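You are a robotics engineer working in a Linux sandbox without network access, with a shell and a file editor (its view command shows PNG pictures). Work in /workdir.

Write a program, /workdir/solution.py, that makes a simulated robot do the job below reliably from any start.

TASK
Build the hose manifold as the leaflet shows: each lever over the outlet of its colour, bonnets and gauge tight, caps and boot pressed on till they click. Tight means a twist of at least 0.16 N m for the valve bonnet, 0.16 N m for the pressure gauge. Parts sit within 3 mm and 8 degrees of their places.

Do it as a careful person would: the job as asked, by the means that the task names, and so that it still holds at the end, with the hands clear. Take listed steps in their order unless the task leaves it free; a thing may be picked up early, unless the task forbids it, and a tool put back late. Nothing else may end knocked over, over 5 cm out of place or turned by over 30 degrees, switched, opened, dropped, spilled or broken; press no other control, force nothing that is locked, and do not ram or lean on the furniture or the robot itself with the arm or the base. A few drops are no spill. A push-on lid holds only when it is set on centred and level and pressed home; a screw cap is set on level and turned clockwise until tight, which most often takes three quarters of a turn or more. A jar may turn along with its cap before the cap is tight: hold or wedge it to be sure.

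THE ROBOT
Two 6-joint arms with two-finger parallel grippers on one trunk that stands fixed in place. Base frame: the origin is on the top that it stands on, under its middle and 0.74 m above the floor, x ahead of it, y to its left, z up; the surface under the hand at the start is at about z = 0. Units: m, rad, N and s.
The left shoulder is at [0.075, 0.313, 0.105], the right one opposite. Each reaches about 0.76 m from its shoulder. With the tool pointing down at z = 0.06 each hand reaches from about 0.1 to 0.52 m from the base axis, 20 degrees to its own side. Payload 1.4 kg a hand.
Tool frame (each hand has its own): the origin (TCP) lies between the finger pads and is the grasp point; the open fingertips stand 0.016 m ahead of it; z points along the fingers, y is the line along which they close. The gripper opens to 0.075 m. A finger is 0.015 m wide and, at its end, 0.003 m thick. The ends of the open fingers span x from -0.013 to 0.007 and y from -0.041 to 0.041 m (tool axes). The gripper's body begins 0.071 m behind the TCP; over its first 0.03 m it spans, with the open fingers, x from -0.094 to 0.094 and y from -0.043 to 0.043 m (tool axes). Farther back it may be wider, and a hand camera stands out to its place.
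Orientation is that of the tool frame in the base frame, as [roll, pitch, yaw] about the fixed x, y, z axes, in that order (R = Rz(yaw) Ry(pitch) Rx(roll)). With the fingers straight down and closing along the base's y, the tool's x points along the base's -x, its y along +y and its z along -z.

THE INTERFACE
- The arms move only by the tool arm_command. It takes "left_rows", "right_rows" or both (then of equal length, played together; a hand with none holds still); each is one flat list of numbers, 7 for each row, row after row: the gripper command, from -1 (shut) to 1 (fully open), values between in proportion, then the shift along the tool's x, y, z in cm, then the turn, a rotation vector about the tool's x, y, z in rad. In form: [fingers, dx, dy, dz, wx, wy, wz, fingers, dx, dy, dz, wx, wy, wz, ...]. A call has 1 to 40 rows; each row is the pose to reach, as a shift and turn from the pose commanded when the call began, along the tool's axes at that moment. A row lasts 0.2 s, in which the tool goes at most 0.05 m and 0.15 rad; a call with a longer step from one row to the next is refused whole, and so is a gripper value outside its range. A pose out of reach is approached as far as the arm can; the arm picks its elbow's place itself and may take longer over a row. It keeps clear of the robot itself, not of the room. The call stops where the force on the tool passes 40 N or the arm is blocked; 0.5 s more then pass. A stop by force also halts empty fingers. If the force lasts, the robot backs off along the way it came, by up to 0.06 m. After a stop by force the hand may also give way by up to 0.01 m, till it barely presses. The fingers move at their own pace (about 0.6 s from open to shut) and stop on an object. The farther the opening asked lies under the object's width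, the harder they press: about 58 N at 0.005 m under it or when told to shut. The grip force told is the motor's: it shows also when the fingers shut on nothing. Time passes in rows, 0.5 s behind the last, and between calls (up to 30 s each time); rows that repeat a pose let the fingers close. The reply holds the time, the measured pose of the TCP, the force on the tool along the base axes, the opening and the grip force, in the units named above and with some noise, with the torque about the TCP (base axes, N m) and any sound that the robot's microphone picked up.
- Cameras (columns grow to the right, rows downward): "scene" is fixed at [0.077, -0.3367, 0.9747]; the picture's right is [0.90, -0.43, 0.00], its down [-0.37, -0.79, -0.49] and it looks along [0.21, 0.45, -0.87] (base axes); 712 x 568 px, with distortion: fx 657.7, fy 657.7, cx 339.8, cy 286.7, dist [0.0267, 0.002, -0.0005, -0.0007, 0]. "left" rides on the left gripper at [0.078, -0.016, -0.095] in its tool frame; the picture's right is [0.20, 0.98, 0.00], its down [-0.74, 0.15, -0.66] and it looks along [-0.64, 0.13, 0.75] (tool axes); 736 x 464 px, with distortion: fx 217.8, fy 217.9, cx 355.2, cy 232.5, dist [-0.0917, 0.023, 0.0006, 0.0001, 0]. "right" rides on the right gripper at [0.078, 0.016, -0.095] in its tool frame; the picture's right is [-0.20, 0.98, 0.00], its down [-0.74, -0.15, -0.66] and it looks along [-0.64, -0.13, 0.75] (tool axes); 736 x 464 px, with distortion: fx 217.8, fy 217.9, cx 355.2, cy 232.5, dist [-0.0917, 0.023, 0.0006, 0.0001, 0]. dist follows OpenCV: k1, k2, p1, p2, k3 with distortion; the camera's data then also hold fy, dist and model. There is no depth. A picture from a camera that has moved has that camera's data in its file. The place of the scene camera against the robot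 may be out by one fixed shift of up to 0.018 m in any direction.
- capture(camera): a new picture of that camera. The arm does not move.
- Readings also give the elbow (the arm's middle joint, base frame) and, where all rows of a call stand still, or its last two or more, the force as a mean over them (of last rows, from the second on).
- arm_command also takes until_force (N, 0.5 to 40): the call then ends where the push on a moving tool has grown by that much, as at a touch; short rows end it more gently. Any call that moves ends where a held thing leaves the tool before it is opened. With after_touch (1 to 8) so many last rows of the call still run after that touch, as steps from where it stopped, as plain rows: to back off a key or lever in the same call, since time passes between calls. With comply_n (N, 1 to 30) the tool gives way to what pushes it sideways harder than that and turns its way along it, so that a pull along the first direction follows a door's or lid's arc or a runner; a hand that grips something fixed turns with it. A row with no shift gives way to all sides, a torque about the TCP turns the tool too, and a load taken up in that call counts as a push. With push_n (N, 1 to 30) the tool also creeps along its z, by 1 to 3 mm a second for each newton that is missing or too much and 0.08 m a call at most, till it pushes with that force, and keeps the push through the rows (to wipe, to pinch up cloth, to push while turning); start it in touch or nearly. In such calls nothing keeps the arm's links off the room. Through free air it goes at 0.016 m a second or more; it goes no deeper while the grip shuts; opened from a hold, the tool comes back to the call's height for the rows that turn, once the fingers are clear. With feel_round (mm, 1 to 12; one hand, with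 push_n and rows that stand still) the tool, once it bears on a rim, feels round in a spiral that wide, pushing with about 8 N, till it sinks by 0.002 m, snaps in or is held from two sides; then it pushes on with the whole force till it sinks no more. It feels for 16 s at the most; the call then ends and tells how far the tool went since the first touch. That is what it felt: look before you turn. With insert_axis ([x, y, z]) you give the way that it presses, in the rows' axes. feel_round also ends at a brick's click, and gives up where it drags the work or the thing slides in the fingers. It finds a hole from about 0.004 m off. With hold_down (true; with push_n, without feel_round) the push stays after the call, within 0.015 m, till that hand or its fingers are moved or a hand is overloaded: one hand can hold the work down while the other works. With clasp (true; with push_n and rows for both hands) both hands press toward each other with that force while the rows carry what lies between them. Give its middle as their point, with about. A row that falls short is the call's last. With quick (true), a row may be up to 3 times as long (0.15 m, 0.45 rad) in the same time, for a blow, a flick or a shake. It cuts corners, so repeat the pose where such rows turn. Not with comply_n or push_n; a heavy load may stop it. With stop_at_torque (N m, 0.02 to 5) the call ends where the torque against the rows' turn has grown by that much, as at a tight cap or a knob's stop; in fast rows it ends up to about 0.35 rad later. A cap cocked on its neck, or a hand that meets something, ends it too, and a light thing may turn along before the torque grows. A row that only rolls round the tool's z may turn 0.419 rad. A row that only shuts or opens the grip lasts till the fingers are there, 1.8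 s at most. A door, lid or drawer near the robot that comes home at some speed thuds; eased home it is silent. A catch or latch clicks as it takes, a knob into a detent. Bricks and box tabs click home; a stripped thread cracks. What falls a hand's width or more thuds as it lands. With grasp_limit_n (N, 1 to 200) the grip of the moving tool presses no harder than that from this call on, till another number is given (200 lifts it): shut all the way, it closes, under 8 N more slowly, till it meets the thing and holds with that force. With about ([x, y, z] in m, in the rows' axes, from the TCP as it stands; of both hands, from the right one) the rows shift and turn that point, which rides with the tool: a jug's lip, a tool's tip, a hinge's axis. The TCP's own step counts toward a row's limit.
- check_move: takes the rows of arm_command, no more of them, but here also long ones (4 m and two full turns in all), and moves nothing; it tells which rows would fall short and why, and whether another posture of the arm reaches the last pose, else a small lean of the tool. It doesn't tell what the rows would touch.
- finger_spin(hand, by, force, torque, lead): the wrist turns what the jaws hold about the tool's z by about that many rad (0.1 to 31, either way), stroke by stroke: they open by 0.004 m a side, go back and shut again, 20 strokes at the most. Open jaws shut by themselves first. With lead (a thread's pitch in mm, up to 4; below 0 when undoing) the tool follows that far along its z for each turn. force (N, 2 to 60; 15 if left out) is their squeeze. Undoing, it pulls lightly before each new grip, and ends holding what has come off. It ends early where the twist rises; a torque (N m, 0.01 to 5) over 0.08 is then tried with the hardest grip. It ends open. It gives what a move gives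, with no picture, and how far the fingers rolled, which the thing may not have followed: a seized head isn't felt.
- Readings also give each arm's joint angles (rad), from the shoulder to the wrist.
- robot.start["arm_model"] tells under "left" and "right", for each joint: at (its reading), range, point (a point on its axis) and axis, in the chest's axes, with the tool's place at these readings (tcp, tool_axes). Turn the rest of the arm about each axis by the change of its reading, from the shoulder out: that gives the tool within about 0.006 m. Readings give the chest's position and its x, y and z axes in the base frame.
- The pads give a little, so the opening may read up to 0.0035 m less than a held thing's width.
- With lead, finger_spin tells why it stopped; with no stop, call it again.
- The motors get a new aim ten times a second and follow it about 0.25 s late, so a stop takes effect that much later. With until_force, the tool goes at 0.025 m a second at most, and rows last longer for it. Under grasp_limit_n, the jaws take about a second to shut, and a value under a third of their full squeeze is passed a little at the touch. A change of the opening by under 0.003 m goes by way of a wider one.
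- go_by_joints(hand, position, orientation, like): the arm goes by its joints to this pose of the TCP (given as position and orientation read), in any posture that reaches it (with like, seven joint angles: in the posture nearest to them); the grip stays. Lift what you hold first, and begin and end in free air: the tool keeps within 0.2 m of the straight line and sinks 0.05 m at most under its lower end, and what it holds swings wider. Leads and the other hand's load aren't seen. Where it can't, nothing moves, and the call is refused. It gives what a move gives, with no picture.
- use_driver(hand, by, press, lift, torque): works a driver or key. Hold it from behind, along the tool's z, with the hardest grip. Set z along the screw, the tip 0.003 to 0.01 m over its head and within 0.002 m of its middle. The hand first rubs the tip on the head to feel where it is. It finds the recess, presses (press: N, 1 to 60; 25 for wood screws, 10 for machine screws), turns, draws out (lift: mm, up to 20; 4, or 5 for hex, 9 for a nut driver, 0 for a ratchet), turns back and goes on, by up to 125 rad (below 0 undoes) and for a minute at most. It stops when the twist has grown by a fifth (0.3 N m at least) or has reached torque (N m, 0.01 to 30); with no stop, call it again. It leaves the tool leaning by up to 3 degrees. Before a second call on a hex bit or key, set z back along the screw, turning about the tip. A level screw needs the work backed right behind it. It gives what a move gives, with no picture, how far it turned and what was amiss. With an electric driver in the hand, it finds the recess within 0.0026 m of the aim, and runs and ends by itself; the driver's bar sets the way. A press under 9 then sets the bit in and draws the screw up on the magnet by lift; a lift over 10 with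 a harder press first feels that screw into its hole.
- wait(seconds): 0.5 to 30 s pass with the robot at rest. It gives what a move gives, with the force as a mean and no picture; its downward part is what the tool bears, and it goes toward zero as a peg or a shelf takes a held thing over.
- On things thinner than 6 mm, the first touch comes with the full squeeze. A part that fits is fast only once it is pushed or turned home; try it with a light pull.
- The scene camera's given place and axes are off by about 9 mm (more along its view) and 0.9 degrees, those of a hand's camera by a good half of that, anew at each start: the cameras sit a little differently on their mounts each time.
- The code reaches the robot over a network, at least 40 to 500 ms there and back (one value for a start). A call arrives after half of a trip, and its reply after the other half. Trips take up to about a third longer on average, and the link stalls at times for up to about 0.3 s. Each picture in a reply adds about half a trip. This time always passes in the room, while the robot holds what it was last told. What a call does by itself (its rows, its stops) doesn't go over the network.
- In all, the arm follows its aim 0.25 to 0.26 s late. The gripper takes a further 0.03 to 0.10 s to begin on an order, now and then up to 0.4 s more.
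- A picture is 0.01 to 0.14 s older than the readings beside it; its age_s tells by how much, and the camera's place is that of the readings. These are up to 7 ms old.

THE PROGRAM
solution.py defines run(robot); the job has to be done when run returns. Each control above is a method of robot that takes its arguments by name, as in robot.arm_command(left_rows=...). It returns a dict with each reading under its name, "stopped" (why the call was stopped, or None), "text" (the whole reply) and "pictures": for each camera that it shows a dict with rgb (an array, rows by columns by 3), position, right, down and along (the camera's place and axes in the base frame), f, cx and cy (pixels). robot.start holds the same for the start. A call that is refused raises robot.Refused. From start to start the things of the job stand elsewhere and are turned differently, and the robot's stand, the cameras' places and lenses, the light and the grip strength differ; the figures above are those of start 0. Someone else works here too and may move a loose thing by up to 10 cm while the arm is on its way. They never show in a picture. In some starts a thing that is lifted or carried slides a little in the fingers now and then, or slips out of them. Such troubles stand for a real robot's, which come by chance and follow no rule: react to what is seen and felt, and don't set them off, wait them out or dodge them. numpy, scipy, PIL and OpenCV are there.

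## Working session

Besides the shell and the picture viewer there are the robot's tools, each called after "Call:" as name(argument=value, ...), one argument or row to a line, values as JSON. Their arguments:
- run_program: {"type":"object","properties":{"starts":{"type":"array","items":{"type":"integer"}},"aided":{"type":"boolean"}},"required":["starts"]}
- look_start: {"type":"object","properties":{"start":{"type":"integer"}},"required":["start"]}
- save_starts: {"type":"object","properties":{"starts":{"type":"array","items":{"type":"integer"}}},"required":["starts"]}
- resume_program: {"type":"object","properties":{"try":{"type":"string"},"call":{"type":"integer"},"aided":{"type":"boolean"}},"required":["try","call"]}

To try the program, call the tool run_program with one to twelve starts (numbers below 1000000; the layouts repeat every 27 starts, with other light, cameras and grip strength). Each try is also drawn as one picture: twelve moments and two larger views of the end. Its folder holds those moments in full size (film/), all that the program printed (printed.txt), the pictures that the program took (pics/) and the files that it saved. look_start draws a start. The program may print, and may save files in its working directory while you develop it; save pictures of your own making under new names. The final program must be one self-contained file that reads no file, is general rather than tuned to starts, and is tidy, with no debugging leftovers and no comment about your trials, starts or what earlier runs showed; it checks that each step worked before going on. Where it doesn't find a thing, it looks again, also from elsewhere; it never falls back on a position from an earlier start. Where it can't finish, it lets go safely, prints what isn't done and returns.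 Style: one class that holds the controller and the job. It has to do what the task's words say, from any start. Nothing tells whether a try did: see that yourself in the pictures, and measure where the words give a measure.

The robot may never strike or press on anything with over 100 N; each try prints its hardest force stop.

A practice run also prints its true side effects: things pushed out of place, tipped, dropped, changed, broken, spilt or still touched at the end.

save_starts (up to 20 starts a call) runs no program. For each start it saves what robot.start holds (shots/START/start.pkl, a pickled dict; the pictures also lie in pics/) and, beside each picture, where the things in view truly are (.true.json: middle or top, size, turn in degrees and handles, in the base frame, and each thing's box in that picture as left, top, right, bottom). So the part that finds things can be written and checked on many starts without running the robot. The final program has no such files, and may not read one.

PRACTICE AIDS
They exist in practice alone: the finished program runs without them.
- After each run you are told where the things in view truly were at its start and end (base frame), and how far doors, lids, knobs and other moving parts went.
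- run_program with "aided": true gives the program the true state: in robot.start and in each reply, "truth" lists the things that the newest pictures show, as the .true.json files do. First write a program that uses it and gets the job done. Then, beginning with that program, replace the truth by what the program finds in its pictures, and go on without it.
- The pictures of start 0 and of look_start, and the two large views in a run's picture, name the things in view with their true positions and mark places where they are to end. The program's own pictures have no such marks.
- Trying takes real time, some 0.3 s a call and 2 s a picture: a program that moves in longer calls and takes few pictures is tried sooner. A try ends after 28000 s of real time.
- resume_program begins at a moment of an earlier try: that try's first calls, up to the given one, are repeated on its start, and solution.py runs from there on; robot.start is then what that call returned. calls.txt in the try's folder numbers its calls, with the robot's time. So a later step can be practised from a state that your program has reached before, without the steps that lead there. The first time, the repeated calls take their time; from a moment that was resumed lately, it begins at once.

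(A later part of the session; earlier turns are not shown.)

View /workdir/v/a.png

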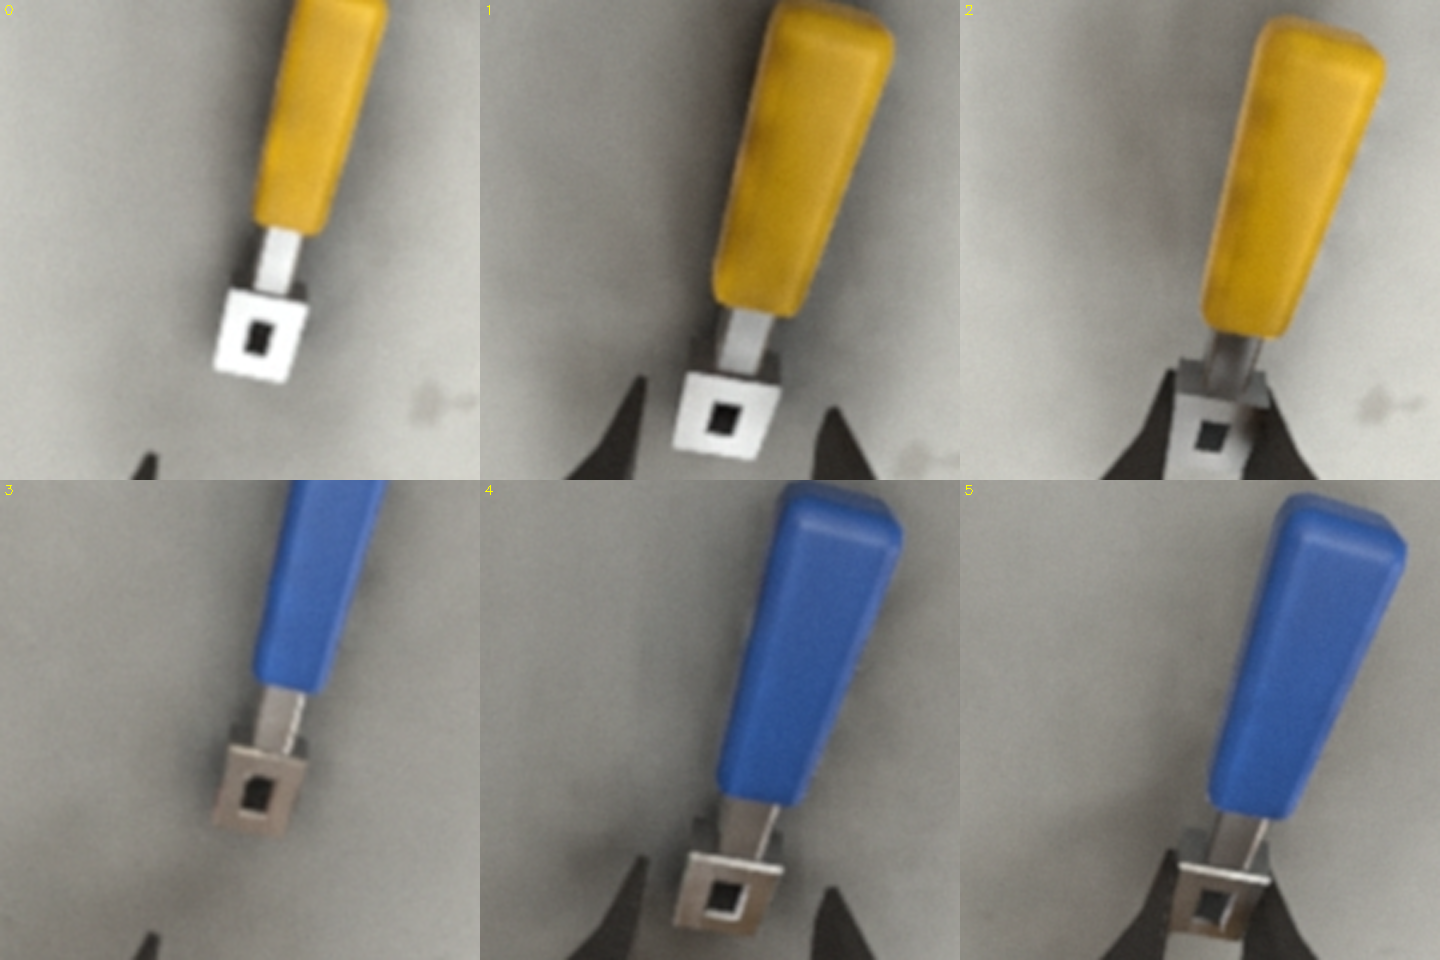

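```bash
cd /workdir; ls; wc -l src/*.py main.py; cat solution.py
```

```text
__pycache__
c6.pkl
dev.py
e1.py
ed.py
fin.py
final.py
kin.py
lag.py
lay.py
lg.py
main.py
mk.sh
mont.py
off.py
old
ortho.py
p1.py
p2.py
p3.py
p4.py
pics
pk.py
qq.py
rec.py
runs
s1.py
s2.py
s3.py
s4.py
s5.py
s6.py
s7.py
seg.sh
sh.py
shots
shp.py
solution.py
src
start0
sum.sh
t1.py
t2.py
t3.py
t4.py
t5.py
t6.py
t7.py
t8.py
t9.py
tm.py
tr.py
tz.py
u1.py
u10.py
u11.py
u12.py
u2.py
u3.py
u4.py
u5.py
u6.py
u7.py
u8.py
u9.py
v
v1.py
v2.py
vis0.py
vw.py
w1.py
w2.py
w3.py
w4.py
w5.py
w6.py
w7.py
w8.py
w9.py
   129 src/a_head.py
   350 src/b_shapes.py
   311 src/c_motion.py
   236 src/d_see.py
   821 src/e_job.py
  1847 main.py
  3694 total
import sys; sys.path.insert(0,'/workdir')
from main import *
import rec
def run(robot): rec.whole(robot, state=('40.41','lever_blue'), only=lambda k,s:k=='yellow lever', troubles=3, seconds=3600, limit=2500, prep=lambda b:rec.sync(b,'yellow lever'))
```

```bash
cd /workdir; cat src/a_head.py src/b_shapes.py
```

```text
"""Builds the hose manifold with two soft arms and their hand cameras."""
import re
from itertools import combinations, permutations, product
from types import SimpleNamespace as Record

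import cv2
import numpy as np
from scipy.optimize import least_squares
from scipy.spatial.transform import Rotation

inv, norm, rad = np.linalg.inv, np.linalg.norm, np.radians
MM = 0.001


def turn(vector):
    return cv2.Rodrigues(np.asarray(vector, float))[0]


def turn_of(matrix):
    return Rotation.from_matrix(matrix).as_rotvec()


def pose(position=(0, 0, 0), axes=np.eye(3)):
    result = np.eye(4)
    result[:3, :3], result[:3, 3] = axes, position
    return result


def nudge(six):
    return pose(six[:3], turn(six[3:6]))


def upright(position, yaw=0.0):
    return pose(position, turn([0, 0, yaw]))


def hand_pose(position, yaw, tilt, roll=0.0):
    """Fingers down and leaning toward yaw by tilt; without roll they close along a level line."""
    return pose(position, turn([0, 0, yaw]) @ turn([0, np.pi - tilt, 0]) @ turn([0, 0, -roll]))


def moved(frame, shift):
    return pose(frame[:3, 3] + shift, frame[:3, :3])


def carry(frame, points):
    return np.asarray(points, float) @ frame[:3, :3].T + frame[:3, 3]


def unit(vectors):
    return vectors / np.maximum(norm(vectors, axis=-1, keepdims=True), 1e-12)


def wrap(angle, period=2 * np.pi):
    return (angle + period / 2) % period - period / 2


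def bearing(vector):
    return np.arctan2(vector[1], vector[0])


def polar(angle, length=1.0):
    return length * np.array([np.cos(angle), np.sin(angle), 0.0])


def tightness(room):
    """What it costs, against degrees of an awkward grasp, if the hand has only so much room."""
    return 2000 * max(0.012 - room, 0) + 8000 * max(0.004 - room, 0)


def without(items, item):
    return [other for other in items if other is not item]


UP = np.array([0.0, 0.0, 1.0])
TIP = pose((-0.002, 0, 0.016))  # the middle of the fingertips, in the tool frame
JOINTS = [0, 1, 3, 4, 5, 6]
STIFFNESS = np.array([80, 80, 80, 10, 10, 10.0])
FRICTION = np.array([8, 7.5, 19, 11, 11, 13]) * 1e-3  # rad by which a joint trails its command
LOAD_FRICTION = np.array([0, 1.4, 0, 0, 0, 0]) * 1e-3  # and by how much more for each N m that it bears
ELBOW_STRAIGHT, LEAST_ELBOW = 0.24, 0.33
# How far an arm may be off: joint offsets, camera shift and turn, sag per N m, and its base's shift and lean.
ERROR_SIZES = np.r_[10, 30, 30, 50, 50, 50, [5] * 3, [10] * 3, [3] * 6, 15, 3, 5, 6, 15] * 1e-3
ERRORS = len(ERROR_SIZES)
# Corners of a finger in mm from the middle of the fingertips; y counts outward from its pad.
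FINGER = np.array([(9, 0, 0), (-7, 0, 0), (9, 3, 0), (-7, 3, 0), (0, 30, -56), (9, 0, -81), (0, 20, -81),
                   (-92, 0, -81), (-92, 10, -81)])
OPEN_TIPS = np.array([(9.3, -39.5, 0), (9.3, 39.5, 0)]) * MM
WIDEST = 0.075
HANDLE_WIDTH = 0.0193  # of a lever
TRAVEL_HEIGHT = 0.145  # above everything on the table
SWING_REACH = 0.2, 0.44  # clear of the arm's own base, and short of the leaflet
FIRST_TWIST = rad(35)  # after which a thread holds against a pull
RELAY_COST = 30  # of putting a part down and taking it anew, against degrees of an awkward grasp
AMPLE_ROOM, LEAST_ROOM = 0.008, 0.004  # for the hand as it mounts a part
PITCH = 0.095  # from valve to valve
PORT = np.array([0.083, 0, 0])  # from the middle valve


def part(width, grip, mass, home, edges, turns=0, clicks=False, tilt=10, proud=6):
    return Record(width=width * MM, grip=grip * MM, mass=mass, home=home * MM, edges=np.array(edges) * MM,
                  turns=turns, clicks=clicks, tilt=tilt, proud=proud * MM)


# What the jaws read as they hold it; height of the fingertips over its foot (0: they feel for the table); mass;
# height of its foot when it is home; heights at which its foot must pass an edge on the way there.
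PARTS = {
    "plug": part(13.4, 62, 0.32, 16, [72]),
    "ring": part(30.6, 0, 0.02, 64, [111, 90], proud=10),  # the bonnet pushes it home
    "bonnet": part(51.1, 10, 0.28, 62.5, [93, 72], turns=3),
    "gauge": part(43, 23, 0.16, 70.5, [79.4], turns=4, tilt=25),
    "boot": part(53.9, 9, 0.02, 90.5, [106], clicks=True),
    "collar": part(25.5, 0, 0.01, 84, [111], proud=4),
    "cap": part(18, 0, 0.0, 111.5, [120], clicks=True),
    **{colour + " lever": part(22.1, 0, 0.11, 93, [120, 111]) for colour in ("green", "yellow", "blue")},
}
# Where to try a part that meets an edge: mm ahead and to the left.
SEARCH = [(0, 0), (0, 0), (1, 0), (-1, 0), (2, 0), (-2, 0), (0.5, 0.8), (0.5, -0.8), (-1, 0.8), (-1, -0.8), (3, 0), (-3, 0)]
# Places to look from: heading, reach, height, tilt, roll (degrees and m).
LOOKOUTS = {
    "right": [(30, 0.3, 0.16, 10, 0), (45, 0.42, 0.165, 17, 0), (66, 0.31, 0.15, 6, -75), (60, 0.22, 0.145, 2, 0),
              (40, 0.3, 0.15, 6, 75), (20, 0.36, 0.24, 28, 0), (12, 0.43, 0.16, 17, 0), (5, 0.3, 0.15, 6, 75),
              (25, 0.33, 0.145, 6, -70), (-12, 0.36, 0.15, 12, 0), (-15, 0.22, 0.145, 2, 0), (15, 0.18, 0.14, 2, 0)],
    "left": [(-45, 0.22, 0.145, 2, 0), (-35, 0.3, 0.15, 6, 75), (-30, 0.42, 0.165, 17, 0), (-15, 0.3, 0.15, 6, -75),
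             (-8, 0.33, 0.24, 28, 0), (2, 0.42, 0.165, 17, 0), (15, 0.3, 0.15, 6, 75), (30, 0.42, 0.165, 17, 75),
             (35, 0.44, 0.16, 20, 0), (18, 0.42, 0.165, 17, -75), (45, 0.54, 0.165, 33, -75), (45, 0.3, 0.15, 6, -75),
             (45, 0.19, 0.145, 2, -75), (15, 0.18, 0.14, 2, 0), (45, 0.33, 0.24, 28, 0), (65, 0.42, 0.165, 17, 0),
             (75, 0.2, 0.145, 2, 0)],
}

# ------------------------------------------------------------------ shapes (lengths in mm)

PLAIN, RED, BRASS, GREEN, BLUE, BLACK, WHITE, STEEL = range(8)
ALONG_X, ALONG_Y = turn([0, np.pi / 2, 0]), turn([-np.pi / 2, 0, 0])


def solid(half, low, high, colour, hole=None, at=(0, 0, 0), axes=np.eye(3), edges="TBStb"):
    """A cylinder (half is a radius) or a block (half is a pair). Its edges are those at the Top, Bottom
    and Sides, and at the top and bottom of its hole."""
    return Record(round=np.isscalar(half), half=np.array(half) * MM, low=low * MM, high=high * MM, colour=colour,
                  hole=None if hole is None else np.array(hole) * MM, frame=pose(np.array(at) * MM, axes), edges=edges)


def placed(solids, frame):
    return [Record(**{**vars(s), "frame": frame @ s.frame}) for s in solids]


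def lever_shape(colour):
    return [solid((13.3, 11.1), 0, 14.8, STEEL, (6.6, 4.3), edges="TBSt"),
            solid((10, 5.3), 3, 11.3, STEEL, at=(23.3, 0, 0), edges="T"),
            solid((27.3, 9.3), 2, 13, colour, at=(60.3, 0, 0), edges="TB")]


SHAPES = {
    "plug": [solid(15.75, 0, 47.6, BRASS), solid(7, 47.6, 74, STEEL), solid((5.65, 3.8), 74, 95, STEEL),
             solid(3.25, 95, 104, STEEL)],
    "ring": [solid(15.5, 0.5, 13.7, WHITE, 7.3)],
    "bonnet": [solid(25.3, 0, 21.4, BRASS, 7.5, edges="TBSt")],
    "gauge": [solid(21.7, 17, 37, STEEL, edges="BS"), solid(19.7, 36, 37.3, WHITE, edges="T"),
              solid(10, 8.5, 17, BRASS, edges=""), solid(6, 0, 8.5, BRASS, edges="BS")],
    "boot": [solid(27, 0, 19.8, BLACK, 19.6, edges="TBSt")],
    "collar": [solid(13.1, 0.7, 8.3, BLACK, 7.55)],
    "green lever": lever_shape(GREEN), "yellow lever": lever_shape(BRASS), "blue lever": lever_shape(BLUE),
    "cap": [solid(9.5, 0.5, 9.7, RED), solid(6.5, 9.7, 12.8, RED, edges="T")],
    "stand": [solid((30, 30), 0, 5, BRASS, edges="T"), solid(20, 5, 19, BRASS, 7.4, edges="TBSt")],
    "seat": [solid(20.4, 61, 72, BRASS, 16.6, edges="TSt"), solid(26, 5, 58, RED, 17, edges="")],
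    "port": [solid(13, 76, 79.4, BRASS, 6.4, edges="Tt"), solid(24, 5, 60, RED, edges="")],
}
TIPPED = {"gauge": (47, 90, 180), "plug": (90,), "bonnet": (90, 180)}  # angles at which these stay lying
ON_EDGE = pose(UP * 0.0111, turn([np.pi / 2, 0, 0]))  # a lever on its narrow side
GAUGE_STEM = solid(8.5, 0, 17, BRASS)  # thread and nut as one
# The plug with a round head, while it isn't known which way its flats lie.
ANY_PLUG = [*SHAPES["plug"][:2], solid(6, 74, 95, STEEL, edges=""), SHAPES["plug"][3]]
PLUG_STEM = [Record(**{**vars(s), "edges": "S" * (s.colour == STEEL)}) for s in ANY_PLUG]
END_FOR_END = pose(UP * ANY_PLUG[0].high, turn([np.pi, 0, 0]))  # leaves a plug's body where it is
BODY = [solid((33, 126), 0, 60, RED, at=(62, 0, 0)), solid((30, 44), 0, 82, STEEL, at=(106, 0, 0)),
        *(solid((53, 26), 0, 58, RED, at=(-22, side * PITCH / MM, 0)) for side in (1, 0, -1))]
ROBOT = [solid(53, 0, 58, BLACK), solid(38, 58, 110, BLACK), solid(20, 110, 1000, BLACK),
         *(solid((45, 100), 0, 12, BLACK, at=(55, y, 0)) for y in (300, -300))]
ARM_BASE = [solid(50, 0, 140, BLACK)]
LEAFLET = [solid((100, 215), 0, 300, WHITE, at=(94, 0, -34), axes=turn([0, rad(20), 0]))]  # from the middle of its foot


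def tipped(kind, angle):
    """The pose of a round thing that rests on the table, tipped over by angle."""
    sin, cos = abs(np.sin(rad(angle))), np.cos(rad(angle))
    height = max(s.half * sin - z * cos for s in SHAPES[kind] if s.round for z in (s.low, s.high))
    return pose(UP * height, turn([0, rad(angle), 0]))


def rests(kind):
    """The ways in which a thing may rest, each with the headings that look different."""
    headings = rad(np.arange(0, 360, 12))
    if "lever" in kind:
        return [(np.eye(4), headings), (ON_EDGE, headings)]
    return [(np.eye(4), headings[:8 if kind == "stand" else 1]),
            *((tipped(kind, angle), headings[:1 if angle == 180 else None]) for angle in TIPPED.get(kind, ()))]


def stances(kind, frame):
    """The ways of putting down a thing that lay at frame: upright, or at least more so than it was."""
    poses = [tipped(kind, side * angle) for angle in TIPPED.get(kind, ()) for side in (1, -1)]
    return [np.eye(4), *(stance for stance in poses if stance[2, 2] > frame[2, 2] + 0.1)]


def on_edge(kind, frame):
    return "lever" in kind and frame[2, 2] < 0.5


def lying_shape(kind, frame):
    """The solids by which a thing that rests at frame is told best."""
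    if on_edge(kind, frame):  # its handle is rounded
        return [*SHAPES[kind][:2], solid((27.3, 7.8), 0, 15, main_solid(kind).colour, at=(60.3, 0, 0), edges="TB")]
    return SHAPES[kind][:2 if kind == "plug" else None]


def shape_of(kind):
    return ANY_PLUG if kind == "plug" else SHAPES[kind]


def main_solid(kind):
    return next(s for s in SHAPES[kind] if s.colour != STEEL)


def middle_of(kind, main=None):
    main = main or main_solid(kind)
    return main.frame[:3, 3] + UP * (main.high if main.colour == WHITE else (main.low + main.high) / 2)


def top_of(solids):
    return max(s.high + s.frame[2, 3] for s in solids)


def clearance(solids, points):
    """How far each point stays off the solids, which count as reaching down to the table."""
    least = np.full(len(points), 1.0)
    for s in solids:
        local = (points - s.frame[:3, 3]) @ s.frame[:3, :3]
        beside = norm(local[:, :2], axis=1) - s.half if s.round else (abs(local[:, :2]) - s.half).max(1)
        below = s.low - local[:, 2] if s.frame[2, 2] < 0.95 else -1
        least = np.minimum(least, np.maximum(np.maximum(beside, below), local[:, 2] - s.high))
    return least


def hand_points():
    """Points all over one finger, and over the gripper's body and camera."""
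    lines = np.vstack([np.linspace(*ends, 12) for ends in combinations(FINGER, 2)])
    finger = lines[np.unique(np.round(lines / 8), axis=0, return_index=True)[1]]
    body = list(product(range(-92, 97, 17), range(-44, 45, 22), [-87]))
    camera = unit(np.array(list(product((-1, 0, 1), repeat=3)), float)) * [20, 36, 20] + [80, 0, -111]
    return finger * MM, np.vstack([body, camera]) * MM


FINGER_POINTS, PALM_POINTS = hand_points()


def palm_height(hand):
    return carry(hand, PALM_POINTS)[:, 2].min()


def chord(is_round, half, start, direction):
    """Where rays enter and leave an endless cylinder or square tube."""
    start, direction = start[:2], np.where(abs(direction[:, :2]) < 1e-9, 1e-9, direction[:, :2])
    if is_round:
        a, b = (direction ** 2).sum(1), direction @ start
        root = np.sqrt(np.maximum(b * b - a * (start @ start - half * half), 0))
        return (-b - root) / a, (-b + root) / a
    one, other = (-half - start) / direction, (half - start) / direction
    return np.minimum(one, other).max(1), np.maximum(one, other).min(1)


def cast(solids, eye, rays):
    """How far each ray goes, in lengths of itself, and the colour that it meets."""
    reach, colour = np.full(len(rays), np.inf), np.full(len(rays), -1)
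    for s in solids:
        start, direction = (eye - s.frame[:3, 3]) @ s.frame[:3, :3], rays @ s.frame[:3, :3]
        slope = np.where(abs(direction[:, 2]) < 1e-9, 1e-9, direction[:, 2])
        one, other = (s.low + 1e-4 - start[2]) / slope, (s.high - 1e-4 - start[2]) / slope
        enter, leave = chord(s.round, s.half - 1e-4, start, direction)
        enter, leave = np.maximum(enter, np.minimum(one, other)), np.minimum(leave, np.maximum(one, other))
        inside = np.zeros(len(rays), bool)
        if s.hole is not None:
            hole_in, hole_out = chord(s.round, s.hole + 1e-4, start, direction)
            inside = (hole_in < enter) & (enter < hole_out)
            enter = np.where(inside, hole_out, enter)
        hit = (enter < leave) & (enter > 0) & (enter < reach)
        reach[hit], colour[hit] = enter[hit], np.where(inside, STEEL, s.colour)[hit]
    return reach, colour


def edges_of(solids, eye, step):
    """Points on the edges and outlines of solids, and the direction of the edge at each."""
    all_points, all_directions = [], []
    for s in solids:
        seen_from, points, directions, lines = carry(inv(s.frame), eye), [], [], []
        for half, z, name in ((s.half, s.high, "T"), (s.half, s.low, "B"), (s.hole, s.high, "t"), (s.hole, s.low, "b")):
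            if half is None or name not in s.edges:
                continue
            if s.round:
                angles = np.linspace(0, 2 * np.pi, max(12, int(2 * np.pi * half / step)), endpoint=False)
                points.append(np.c_[half * np.cos(angles), half * np.sin(angles), z + 0 * angles])
                directions.append(np.c_[-np.sin(angles), np.cos(angles), 0 * angles])
            else:
                corners = [(*(half * sign), z) for sign in ((1, 1), (-1, 1), (-1, -1), (1, -1))]
                lines += [(corners[i - 1], corners[i]) for i in range(4)]
        if "S" in s.edges:
            feet = [] if s.round else [s.half * (i, j) for i in (1, -1) for j in (1, -1)]
            if s.round and norm(seen_from[:2]) > 1.05 * s.half:
                spread = np.arccos(s.half / norm(seen_from[:2]))
                feet = [polar(bearing(seen_from) + side * spread, s.half)[:2] for side in (1, -1)]
            lines += [((*foot, s.low), (*foot, s.high)) for foot in feet]
        for first, last in np.array(lines):
            count = max(2, int(norm(last - first) / step))
            points.append(first + (last - first) * (np.arange(count)[:, None] + 0.5) / count)
            directions.append(np.tile(unit(last - first), (count, 1)))
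        if points:
            all_points.append(carry(s.frame, np.vstack(points)))
            all_directions.append(np.vstack(directions) @ s.frame[:3, :3].T)
    return np.vstack(all_points), np.vstack(all_directions)


# ------------------------------------------------------------------ pictures


def camera_pose(picture):
    axes = np.transpose([picture["right"], picture["down"], picture["along"]])
    return pose(picture["position"], Rotation.from_matrix(axes).as_matrix())


def read_pose(reply, hand):
    return pose(reply[hand + "_position"], Rotation.from_euler("xyz", reply[hand + "_orientation"]).as_matrix()) @ TIP


def to_pixels(view, points):
    """Where points, given in the camera's frame, show in the picture."""
    depth = np.maximum(points[..., 2], 1e-3)
    x, y = points[..., 0] / depth, points[..., 1] / depth
    k1, k2, p1, p2, k3 = view.distortion
    r = x * x + y * y
    gain = 1 + r * (k1 + r * (k2 + r * k3))
    return np.stack([x * gain + 2 * p1 * x * y + p2 * (r + 2 * x * x),
                     y * gain + p1 * (r + 2 * y * y) + 2 * p2 * x * y], -1) * view.focal + view.centre


def project(view, points):
    return to_pixels(view, carry(inv(view.pose), points))


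def rays_of(view, pixels):
    """The directions, in the base frame, in which pixels look."""
    seen = np.clip((np.reshape(pixels, (-1, 2)) - view.centre) / view.focal, -1.8, 1.8)
    flat = np.c_[seen, np.ones(len(seen))]
    for _ in range(8):
        flat[:, :2] += 0.7 * (seen - (to_pixels(view, flat) - view.centre) / view.focal)
    return unit(flat @ view.pose[:3, :3].T)


def on_level(view, pixels, height):
    rays, eye = rays_of(view, pixels), view.pose[:3, 3]
    return eye + rays * ((height - eye[2]) / np.minimum(rays[:, 2], -1e-3))[:, None]


def value_at(image, pixels):
    height, width = image.shape[:2]
    return image[np.clip(np.round(pixels[..., 1]), 0, height - 1).astype(int),
                 np.clip(np.round(pixels[..., 0]), 0, width - 1).astype(int)]


def colours_of(image, grey):
    """Names the colour of each pixel; grey is the colour of the table."""
    hue, saturation, value = cv2.split(cv2.cvtColor((image * (grey.mean() / grey)).astype(np.float32), cv2.COLOR_RGB2HSV))
    light = image.mean(2)
    small = cv2.resize(light.astype(np.uint8), None, fx=0.25, fy=0.25, interpolation=cv2.INTER_AREA)
    around = cv2.resize(cv2.medianBlur(small, 27), light.shape[::-1]).astype(np.float32)
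    colours = np.zeros(light.shape, np.uint8)
    colours[(light > np.minimum(1.1 * around + 3, (around + 255) / 2)) & (saturation < 0.25)] = WHITE
    colours[(light < 0.6 * around) | (value < 0.42 * np.median(light[:350]))] = BLACK
    strong = (saturation > 0.3) & (saturation * value > 16)
    for colour, low, high in ((BRASS, 21, 66), (GREEN, 85, 175), (BLUE, 195, 250)):
        colours[strong & (hue > low) & (hue < high)] = colour
    colours[strong & (saturation > 0.42) & ((hue < 21) | (hue > 340))] = RED
    brass = cv2.morphologyEx((colours == BRASS).astype(np.uint8), cv2.MORPH_CLOSE, np.ones((9, 9)))
    colours[(brass > 0) & (colours == WHITE)] = BRASS  # gleams
    return colours


def outline(view, solids, frame, blockers=()):
    """The visible edges of solids at frame: their points (in that frame), pixels and normals in the picture."""
    eye = carry(inv(frame), view.pose[:3, 3])
    points, directions = edges_of(solids, eye, norm(eye - solids[0].frame[:3, 3] - UP * solids[0].high) / 150)
    to_camera = inv(view.pose) @ frame
    pixels = to_pixels(view, carry(to_camera, points))
    along = unit(to_pixels(view, carry(to_camera, points + 1e-4 * directions)) - pixels)
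    shows = value_at(view.open, pixels) & (carry(to_camera, points)[:, 2] > 0.02)
    shows &= cast([*solids, *placed(blockers, inv(frame))], eye, points - eye)[0] > 0.999
    return points[shows], pixels[shows], along[shows][:, ::-1] * [1, -1]


def nearest_edges(view, pixels, normals, window):
    """How far along each normal the picture has an edge, and how distinct that edge is (0 to 1)."""
    steps = np.arange(-window - 1.5, window + 1.51, 0.5)
    where = (pixels[:, None] + normals[:, None] * steps[:, None]).astype(np.float32)
    profile = cv2.remap(view.image, where[..., 0], where[..., 1], cv2.INTER_LINEAR, borderMode=cv2.BORDER_REPLICATE)
    slope, steps = norm(profile[:, 2:] - profile[:, :-2], axis=2), steps[1:-1]
    peaks = (slope[:, 1:-1] >= slope[:, :-2]) & (slope[:, 1:-1] > slope[:, 2:])
    best = (peaks * np.sqrt(slope[:, 1:-1]) * np.exp(-0.5 * (steps[1:-1] / window) ** 2)).argmax(1) + 1
    before, peak, after = (slope[np.arange(len(pixels)), best + i] for i in (-1, 0, 1))
    offset = steps[best] + np.clip(0.25 * (before - after) / np.minimum(before - 2 * peak + after, -1e-6), -0.5, 0.5)
    return offset, peaks.any(1) * np.clip((peak - 3) / 12, 0, 1)


def edge_score(view, solids, frame):
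    _, pixels, normals = outline(view, solids, frame)
    if len(pixels) < 12:
        return 0.0
    offsets, weights = nearest_edges(view, pixels, normals, 3)
    return (weights * np.exp(-0.1 * offsets ** 2)).mean()


def best_shift(view, pixels, normals, window):
    """The shift in the picture that lays most of an outline onto edges."""
    steps = np.arange(-window, window + 1)
    shifts = np.stack(np.meshgrid(steps, steps), -1).reshape(-1, 2)
    where = pixels[:, None] + shifts
    right, down = ((value_at(view.image, where + e) - value_at(view.image, where - e)) / 2 for e in np.eye(2))
    across = norm(right * normals[:, None, :1] + down * normals[:, None, 1:], axis=2)
    along = norm(right * normals[:, None, 1:] - down * normals[:, None, :1], axis=2)
    scores = np.clip((across - along) / (across + 6), 0, 1).mean(0)
    return shifts[(scores * (1 - 0.15 * (norm(shifts, axis=1) / window) ** 2)).argmax()]


def fit(view, solids, frame, spread, search=0, blockers=(), pivot=(0, 0, 0), axes=np.eye(3)):
    """Lays solids onto the edges in a picture, starting from frame.

    spread tells how far the frame may be off: shifts along axes, and turns about the base's axes at pivot.
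    Returns the new frame and the share of the outline that lies on edges."""
    spread, state, anchor = np.array(spread, float) + 1e-7, np.zeros(6), carry(frame, pivot)

    def frame_at(six):
        return pose(anchor + axes @ six[:3], turn(six[3:])) @ pose(-anchor) @ frame

    for window in ((0,) if search else ()) + (3, 2, 1.5, 1.5):
        points, pixels, normals = outline(view, solids, frame_at(state), blockers)
        if len(points) < 12:
            return frame, 0.0
        if window:
            offsets, weights = nearest_edges(view, pixels, normals, window)
        else:
            offsets, weights = normals @ best_shift(view, pixels, normals, search), np.ones(len(points))
        jacobian = np.transpose([((project(view, carry(frame_at(state + 1e-5 * e), points)) - pixels) * normals).sum(1)
                                 for e in np.eye(6)]) / 1e-5
        weights = weights * min(1, 80 / len(points))
        step = np.zeros(6)
        for scale in (window + 1, window / 2 + 0.1, window / 3 + 0.1):
            robust = weights / (1 + ((offsets - jacobian @ step) / scale) ** 2)
            step = np.linalg.solve(jacobian.T @ (jacobian * robust[:, None]) + np.diag(spread ** -2),
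                                   jacobian.T @ (offsets * robust) - state / spread ** 2)
        state = state + step
    on_edges = (abs(offsets - jacobian @ step) < 0.8) * weights / min(1, 80 / len(points))
    return frame_at(state), on_edges.mean()


def colour_match(view, solids, frame, blockers=()):
    """How well the colours in the picture are those of solids at frame (0 to 1), and the share that is in view."""
    solids = placed(solids, frame)
    corners = project(view, edges_of(solids, view.pose[:3, 3], 0.008)[0])
    low, high = corners.min(0), corners.max(0)
    low, high = low - 0.12 * (high - low) - 2, high + 0.12 * (high - low) + 2
    pixels = np.stack(np.meshgrid(*np.linspace(low, high, 28).T), -1).reshape(-1, 2)
    rays, eye = rays_of(view, pixels), view.pose[:3, 3]
    reach, expected = cast(solids, eye, rays)
    shows = value_at(view.open, pixels) & (cast(blockers, eye, rays)[0] >= reach)
    seen, outside = value_at(view.colours, pixels), shows & (expected < 0)
    patches = [(colour, shows & (expected == colour)) for colour in dict.fromkeys(s.colour for s in solids)]
    patches = [(colour, where) for colour, where in patches if colour != STEEL and where.sum() >= 10]
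    if not patches:
        return 0.0, 0.0
    right = min((seen[where] == colour).mean() for colour, where in patches if where.sum() >= patches[0][1].sum())
    return right - (seen[outside] == patches[0][0]).sum() / max(outside.sum(), 100), shows[expected >= 0].mean()
```

```bash
cd /workdir; cat src/c_motion.py
```

```text
class Trouble(Exception):
    """A step did not work."""


class DeadEnd(Exception):
    """A step can't be done."""


class ManifoldBuilder:
    def __init__(self, robot):
        self.robot, self.reply = robot, robot.start
        self.left, self.right = self.arms = [self.make_arm(name) for name in ("left", "right")]
        self.shots, self.marks, self.things = [], [], []  # pictures, all things ever seen, and those that lie about
        self.body, self.valves, self.port, self.leaflet = None, [], None, []
        self.tried = []  # grasps that were tried since the last one that worked
        self.unsteady = {"gauge", "plug"}  # what may have fallen over
        self.station = None  # the one in work
        self.fast = False  # whether the part in work has clicked home or has been screwed tight

    # ---------------------------------------------------------------- the arms

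    def make_arm(self, name):
        start = self.robot.start
        model, chest = start["arm_model"][name], np.array(start["chest position"])
        tcp = pose(model["tcp"] + chest, Rotation.from_matrix(np.transpose(model["tool_axes"])).as_matrix())
        arm = Record(name=name, side=1 if name == "left" else -1, tip=tcp @ TIP, opening=WIDEST,
                     zero=np.array(model["at"])[JOINTS], limits=np.array(model["range"])[JOINTS].T,
                     points=np.array(model["point"])[JOINTS] + chest, axes=unit(np.array(model["axis"])[JOINTS]),
                     errors=np.zeros(ERRORS), grey=None, width=start[name + "_width"], held=None, parked=False,
                     in_step=False, touches=[])
        arm.base = arm.points[0] * [1, 1, 0]
        arm.mount = inv(read_pose(start, name)) @ camera_pose(start["pictures"][name])
        arm.q = arm.aim = arm.zero
        return arm

    def forward(self, arm, q):
        """The fingertips' pose, and a point and the axis of each joint."""
        rotation, shift, points, axes = np.eye(3), np.zeros(3), [], []
        for point, axis, angle in zip(arm.points, arm.axes, q - arm.zero):
            points.append(rotation @ point + shift)
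            axes.append(rotation @ axis)
            rotation = rotation @ turn(axis * angle)
            shift = points[-1] - rotation @ point
        return pose(shift, rotation) @ arm.tip, np.array(points), np.array(axes)

    def jacobian(self, arm, q, point=None):
        tip, points, axes = self.forward(arm, q)
        return np.vstack([np.cross(axes, (tip[:3, 3] if point is None else point) - points).T, axes.T])

    def inverse(self, arm, goal, q=None, margin=0.0):
        """Joint angles for a pose of the fingertips, or None if it is out of reach."""
        if q is None:
            q = np.array([bearing(goal[:3, 3] - arm.base) * arm.axes[0, 2], 0.4, 1.4, 1.2, np.pi / 2, 0])
        weights = np.array([1, 1, 1, 0.2, 0.2, 0.2])
        for _ in range(25):
            tip, points, axes = self.forward(arm, q)
            error = np.r_[goal[:3, 3] - tip[:3, 3], cv2.Rodrigues(goal[:3, :3] @ tip[:3, :3].T)[0].ravel()] * weights
            if norm(error) < 2e-5:
                return q
            jacobian = np.vstack([np.cross(axes, tip[:3, 3] - points).T, axes.T]) * weights[:, None]
            step = jacobian.T @ np.linalg.solve(jacobian @ jacobian.T + 1e-6 * np.eye(6), error)
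            q = np.clip(q + step * min(1, 0.5 / abs(step).max()), arm.limits[0] + margin, arm.limits[1] - margin)
        return None

    def weight_torque(self, arm, q):
        tip, points, axes = self.forward(arm, q)
        masses = [(1.5, (points[1] + points[2]) / 2, 2), (1.0, (points[2] + points[3]) / 2, 3),
                  (0.45, points[4], 4), (0.4, points[5], 5), (0.7, carry(tip, [0, 0, -0.106]), 6)]
        return sum(mass * (np.cross(centre - points, -9.81 * UP) * axes).sum(1) * (np.arange(6) < joints)
                   for mass, centre, joints in masses)

    def bend(self, arm, q, errors):
        """By how much the joints truly lie off their readings."""
        return errors[:6] + errors[12:18] * self.weight_torque(arm, q)

    def footing(self, arm, errors):
        return pose(arm.base) @ nudge(np.r_[errors[18:], 0]) @ pose(-arm.base)

    def tip(self, arm, q=None, errors=None):
        """Where the fingertips truly are."""
        q, errors = arm.q if q is None else q, arm.errors if errors is None else errors
        return self.footing(arm, errors) @ self.forward(arm, q + self.bend(arm, q, errors))[0]

    def tip_height(self, arm, q=None, errors=None):
        """The height of the fingertips' lowest corner."""
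        return carry(self.tip(arm, q, errors), FINGER[:2] * MM)[:, 2].min()

    def joints_for(self, arm, goal, q=None, margin=0.03):
        """The joint readings at which the fingertips truly are at goal, or None."""
        q = self.inverse(arm, inv(self.footing(arm, arm.errors)) @ goal, q)
        if q is None:
            return None
        q = q - self.bend(arm, q - arm.errors[:6], arm.errors)
        inside = (q > arm.limits[0] + margin).all() and (q < arm.limits[1] - margin).all()
        return q if inside and q[2] > LEAST_ELBOW + margin else None

    def nearest_joints(self, arm, goal, q):
        """Joint angles that bring the fingertips to a place, turned as nearly like goal as they can be."""
        def miss(q):
            tip = self.tip(arm, q)
            return np.r_[(goal - tip)[:3, 3], 0.02 * turn_of(goal[:3, :3] @ tip[:3, :3].T)]

        low, high = arm.limits + [[0.02], [-0.02]]
        low[2] = LEAST_ELBOW
        best = least_squares(miss, np.clip(q, low, high), bounds=(low, high))
        self.say("      NEAREST", best.fun) #D
        if norm(best.fun[:3]) > 0.015:
            raise Trouble("a place is out of reach")
        return best.x

    def blend(self, arm, tip, q, doubt):
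        """The joint angles that best agree with a read pose and with the angles q, which may be off by doubt."""
        here, noise = self.forward(arm, q)[0], np.repeat([0.0001, 0.0006], 3)
        error = np.r_[(tip - here)[:3, 3], turn_of(tip[:3, :3] @ here[:3, :3].T)] / noise
        jacobian = self.jacobian(arm, q) / noise[:, None]
        return q + np.linalg.solve(jacobian.T @ jacobian + np.eye(6) / doubt ** 2, jacobian.T @ error)

    def note(self, arm, reply):
        self.reply = reply
        [self.say("   >>", l[:200]) for l in reply["text"].split("\n") if not l.startswith(("time", "left", "right", "chest", "taken", "stops so", "head pan"))] #D
        arm.q = self.blend(arm, read_pose(reply, arm.name), np.array(reply[arm.name + "_joint angles"])[JOINTS], 0.0008)
        arm.width = reply[arm.name + "_width"]
        sounds = [word for word in re.findall("[a-z]+", reply["text"]) if word in ("snap", "pop")]
        if sounds:
            self.fast = sounds[-1] == "snap"

    def take_command(self, arm, q):
        """Makes the commanded pose known exactly."""
        tcp = self.forward(arm, q)[0] @ inv(TIP)
        reply = self.robot.go_by_joints(hand=arm.name, position=tcp[:3, 3].tolist(),
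                                        orientation=Rotation.from_matrix(tcp[:3, :3]).as_euler("xyz").tolist())
        arm.aim, arm.in_step = q, True
        self.note(arm, reply)

    def rows_for(self, arm, path):
        origin, numbers = inv(self.forward(arm, arm.aim)[0] @ inv(TIP)), []
        for q in path:
            step = origin @ self.forward(arm, q)[0] @ inv(TIP)
            numbers += [np.clip(2 * arm.opening / WIDEST - 1, -1, 1), *step[:3, 3] * 100, *turn_of(step[:3, :3])]
        return {arm.name + "_rows": [float(x) for x in numbers]}

    def short_steps(self, arm, first, last):
        """Joint angles from first to last, in steps that a row can make."""
        step = inv(self.forward(arm, first)[0] @ inv(TIP)) @ self.forward(arm, last)[0] @ inv(TIP)
        count = int(max(norm(step[:3, 3]) / 0.045, norm(turn_of(step[:3, :3])) / 0.138)) + 1
        between = np.linspace(first, last, count + 1)
        return [last] if count == 1 else [q for ends in zip(between, between[1:]) for q in self.short_steps(arm, *ends)]

    def drive(self, arm, path, opening=None, **options):
        """Commands the joint angles in path; False if the arm is stopped."""
        if opening is not None:
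            arm.opening = opening
        path = [arm.aim, *np.clip(path, *(arm.limits + [[0.003], [-0.003]]))]
        rows = [q for ends in zip(path, path[1:]) for q in self.short_steps(arm, *ends)]
        for first in range(0, len(rows), 40):
            q = rows[first:first + 40][-1]
            before = arm.q #D
            reply = self.robot.arm_command(**self.rows_for(arm, rows[first:first + 40]), **options)
            arm.aim = arm.q if reply["stopped"] else q
            self.note(arm, reply)
            self.robot.lags.append((arm.side, arm.held and arm.held.kind, before, q, arm.q, rows[-4:], self.weight_torque(arm, arm.q), self.jacobian(arm, arm.q)[2])) #D
            if reply["stopped"] or "out of reach" in reply["text"]:
                arm.aim, arm.in_step = arm.q, False
            if arm.held and ("left the tool" in reply["text"] or arm.width < arm.held.width - 0.005):
                kind, arm.held = arm.held.kind, None
                self.unsteady.add(kind)
                raise Trouble(f"the {kind} slipped out of the fingers")
            if arm.aim is not q:
                return False
        return True

    def lead_for(self, arm, change, q=None):
        """How far the command must be ahead for the joints to move by change against friction and the held load."""
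        q = arm.q if q is None else q
        friction = FRICTION + LOAD_FRICTION * abs(self.weight_torque(arm, q))
        load = PARTS[arm.held.kind].mass * 9.81 * self.jacobian(arm, q)[2] / STIFFNESS if arm.held else 0
        return load + np.clip(change / 0.002, -1, 1) * friction

    def follow(self, arm, path, opening=None, rest=1, **options):
        """Moves the joints along path, allowing for their friction."""
        before = [arm.q, *path]
        aims = [q + self.lead_for(arm, q - before[max(i - 1, 0)], q) for i, q in enumerate(path)]
        return self.drive(arm, aims + aims[-1:] * rest, opening, **options)

    def joint_path(self, arm, poses):
        """Joint angles for poses. Where one is out of reach, the hand leans outward till it isn't."""
        path = [arm.q]
        for goal in poses:
            across = polar(bearing(goal[:3, 3] - arm.base) - np.pi / 2)
            leans = (pose(goal[:3, 3], turn(across * rad(lean)) @ goal[:3, :3]) for lean in range(0, 40, 2))
            solutions = (self.joints_for(arm, leaned, path[-1], margin=0.01) for leaned in leans)
            q = next((q for q in solutions if q is not None), None)
            path.append(self.nearest_joints(arm, goal, path[-1]) if q is None else q)
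        return path[1:]

    def glide(self, arm, goal, step=0.015, **options):
        """Moves the fingertips in a straight line."""
        start = self.tip(arm)
        shift, twist = goal[:3, 3] - start[:3, 3], turn_of(goal[:3, :3] @ start[:3, :3].T)
        count = int(max(norm(shift) / step, norm(twist) / 0.1)) + 1
        poses = [pose(start[:3, 3] + shift * share, turn(twist * share) @ start[:3, :3])
                 for share in np.arange(1, count + 1) / count]
        return self.follow(arm, self.joint_path(arm, poses), **options)

    def swing(self, arm, start, goal):
        """Poses from start to goal that go round the arm's base."""
        first, last = (bearing(end[:3, 3] - arm.base) for end in (start, goal))
        one, other = inv(upright(arm.base, first)) @ start, inv(upright(arm.base, last)) @ goal
        rolls = [wrap(bearing(end[:3, 1]) - np.pi / 2) for end in (one, other)]
        levels = [turn([0, 0, -roll]) @ end[:3, :3] for roll, end in zip(rolls, (one, other))]
        twist = turn_of(levels[1] @ levels[0].T)
        count = int(max((abs(last - first) * 0.5 + norm(other[:3, 3] - one[:3, 3])) / 0.035,
                        (abs(last - first) + abs(rolls[1] - rolls[0]) + norm(twist)) / 0.13)) + 1
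        return [upright(arm.base, first + (last - first) * share) @ pose(
            one[:3, 3] + (other[:3, 3] - one[:3, 3]) * share,
            turn([0, 0, rolls[0] + (rolls[1] - rolls[0]) * share]) @ turn(twist * share) @ levels[0])
            for share in np.arange(1, count + 1) / count]

    def route(self, arm, goal):
        """Joint angles that go up, round the arm's base over everything, and down to goal."""
        stops = []
        for end in (self.tip(arm), goal):
            hanging = max(end[2, 3] - palm_height(end), PARTS[arm.held.kind].grip if arm.held else 0)
            outward, reach = unit(end[:3, 3] * [1, 1, 0] - arm.base), norm((end[:3, 3] - arm.base)[:2])
            low, high = (moved(end, UP * max(TRAVEL_HEIGHT + more - end[2, 3], 0)) for more in (0, hanging))
            stops.append([end, low if reach < SWING_REACH[0] else high,
                          moved(high, outward * (np.clip(reach, *SWING_REACH) - reach))])
        nearby = norm((stops[0][0] - goal)[:2, 3]) < 0.06
        stops = stops[0][:3 - nearby] + stops[1][:3 - nearby][::-1]
        return self.joint_path(arm, [p for leg in zip(stops, stops[1:]) for p in self.swing(arm, *leg)])

    def rise(self, arm):
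        self.glide(arm, moved(self.tip(arm), UP * max(TRAVEL_HEIGHT - self.tip(arm)[2, 3], 0)), 0.01)

    def fly(self, arm, goal, opening=None):
        if arm.parked:
            self.park(without(self.arms, arm)[0])
        arm.parked = False
        if not arm.in_step:
            self.rise(arm)
            self.take_command(arm, arm.q)
        if not self.follow(arm, self.route(arm, goal), opening, rest=2):
            raise Trouble("the arm was stopped on its way")

    def park(self, arm):
        if not arm.parked:
            heading = arm.side * rad(40)
            self.fly(arm, hand_pose(arm.base + polar(heading, 0.27) + UP * 0.17, heading, rad(14)))
            arm.parked = True

    def steer(self, arm, goal, tolerance, point=(0, 0, 0), height_tolerance=0.0015, tries=7):
        """Brings a point of the hand to goal with three joints, while friction holds the others still.

        Two wrist joints move it over the table, the shoulder moves it up and down. A joint sticks
        on a short step, so it is tapped along by pulses."""
        extra = np.zeros(6)
        for attempt in range(tries + 1):
            here = carry(self.tip(arm), point)
            miss = goal - here
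            if attempt == tries or (norm(miss[:2]) < tolerance and abs(miss[2]) < height_tolerance):
                self.say("      steer", attempt, miss) #D
                return
            jacobian, change = self.jacobian(arm, arm.q + arm.errors[:6], here)[:3], np.zeros(6)
            change[[1, 3, 4]] = np.linalg.lstsq(jacobian[:, [1, 3, 4]], miss, rcond=0.03)[0]
            if abs(change[1] * jacobian[2, 1]) < 0.8 * height_tolerance:
                change[[1, 3, 4]] = 0, *np.linalg.lstsq(jacobian[:2, 3:5], miss[:2], rcond=0.03)[0]
            change[3:5] *= abs(change[3:5]) * norm(jacobian[:2, 3:5], axis=0) > 0.6 * tolerance
            start, way, short = arm.q, np.sign(change), (abs(change) < 0.009) & (STIFFNESS < 20)
            extra *= extra * way > 0
            step = start + 0.9 * change + self.lead_for(arm, way) + extra
            self.drive(arm, [step + short * (1.3 * change + 0.7 * FRICTION * way),
                             np.where(short, start + change + self.lead_for(arm, 0 * way), step)])
            extra += way * 0.004 * ((arm.q - start) * way < 0.4 * abs(change))

    def dip(self, arm, depth, rows=2):
        """Lowers (or lifts) the hand by the shoulder alone, which hardly moves it sideways; returns how far it sank."""
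        height, change = self.tip(arm)[2, 3], np.zeros(6)
        change[1] = -depth / self.jacobian(arm, arm.q)[2, 1]
        lead = self.lead_for(arm, np.sign(change))
        self.drive(arm, [arm.q + lead + change * (row + 1) / rows for row in range(rows)])
        return height - self.tip(arm)[2, 3]

    def dip_drift(self, arm, depth):
        """Where the hand gets to by such a dip."""
        way = self.jacobian(arm, arm.q)[:3, 1]
        return -way / way[2] * depth

    def touch_down(self, arm):
        """Lowers the hand till it bears on something."""
        step = 0.02 * abs(self.jacobian(arm, arm.q)[2, 1])
        for _ in range(6):
            sunk = self.dip(arm, step, rows=3)
            self.say("      touch", step, sunk, self.tip(arm)[:3, 3]) #D
            if sunk < 0.4 * step:
                return self.rest(arm)
        raise Trouble("the hand found nothing to bear on")

    def press(self, arm, force, point=(0, 0, 0)):
        """Presses straight down with a point of the hand for a moment."""
        start, load = arm.q, self.lead_for(arm, np.zeros(6))
        twist = self.jacobian(arm, start, carry(self.tip(arm), point))[2] * -force / STIFFNESS
        lead = self.lead_for(arm, np.clip(twist / 20, -0.001, 0.001))
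        self.drive(arm, [start + lead + twist * share for share in (0.2, 0.4, 0.6, 0.8, 1, 1)])
        self.say("   press", force, self.tip(arm)[:3, 3], self.reply[arm.name + "_wrist_force"]) #D
        self.drive(arm, [start + load] * 2)

    def rest(self, arm, opening=None):
        """Takes all strain off the arm where it stands, and sets the jaws."""
        self.drive(arm, [arm.q + self.lead_for(arm, np.zeros(6))] * (1 if opening is None else 4), opening)
```

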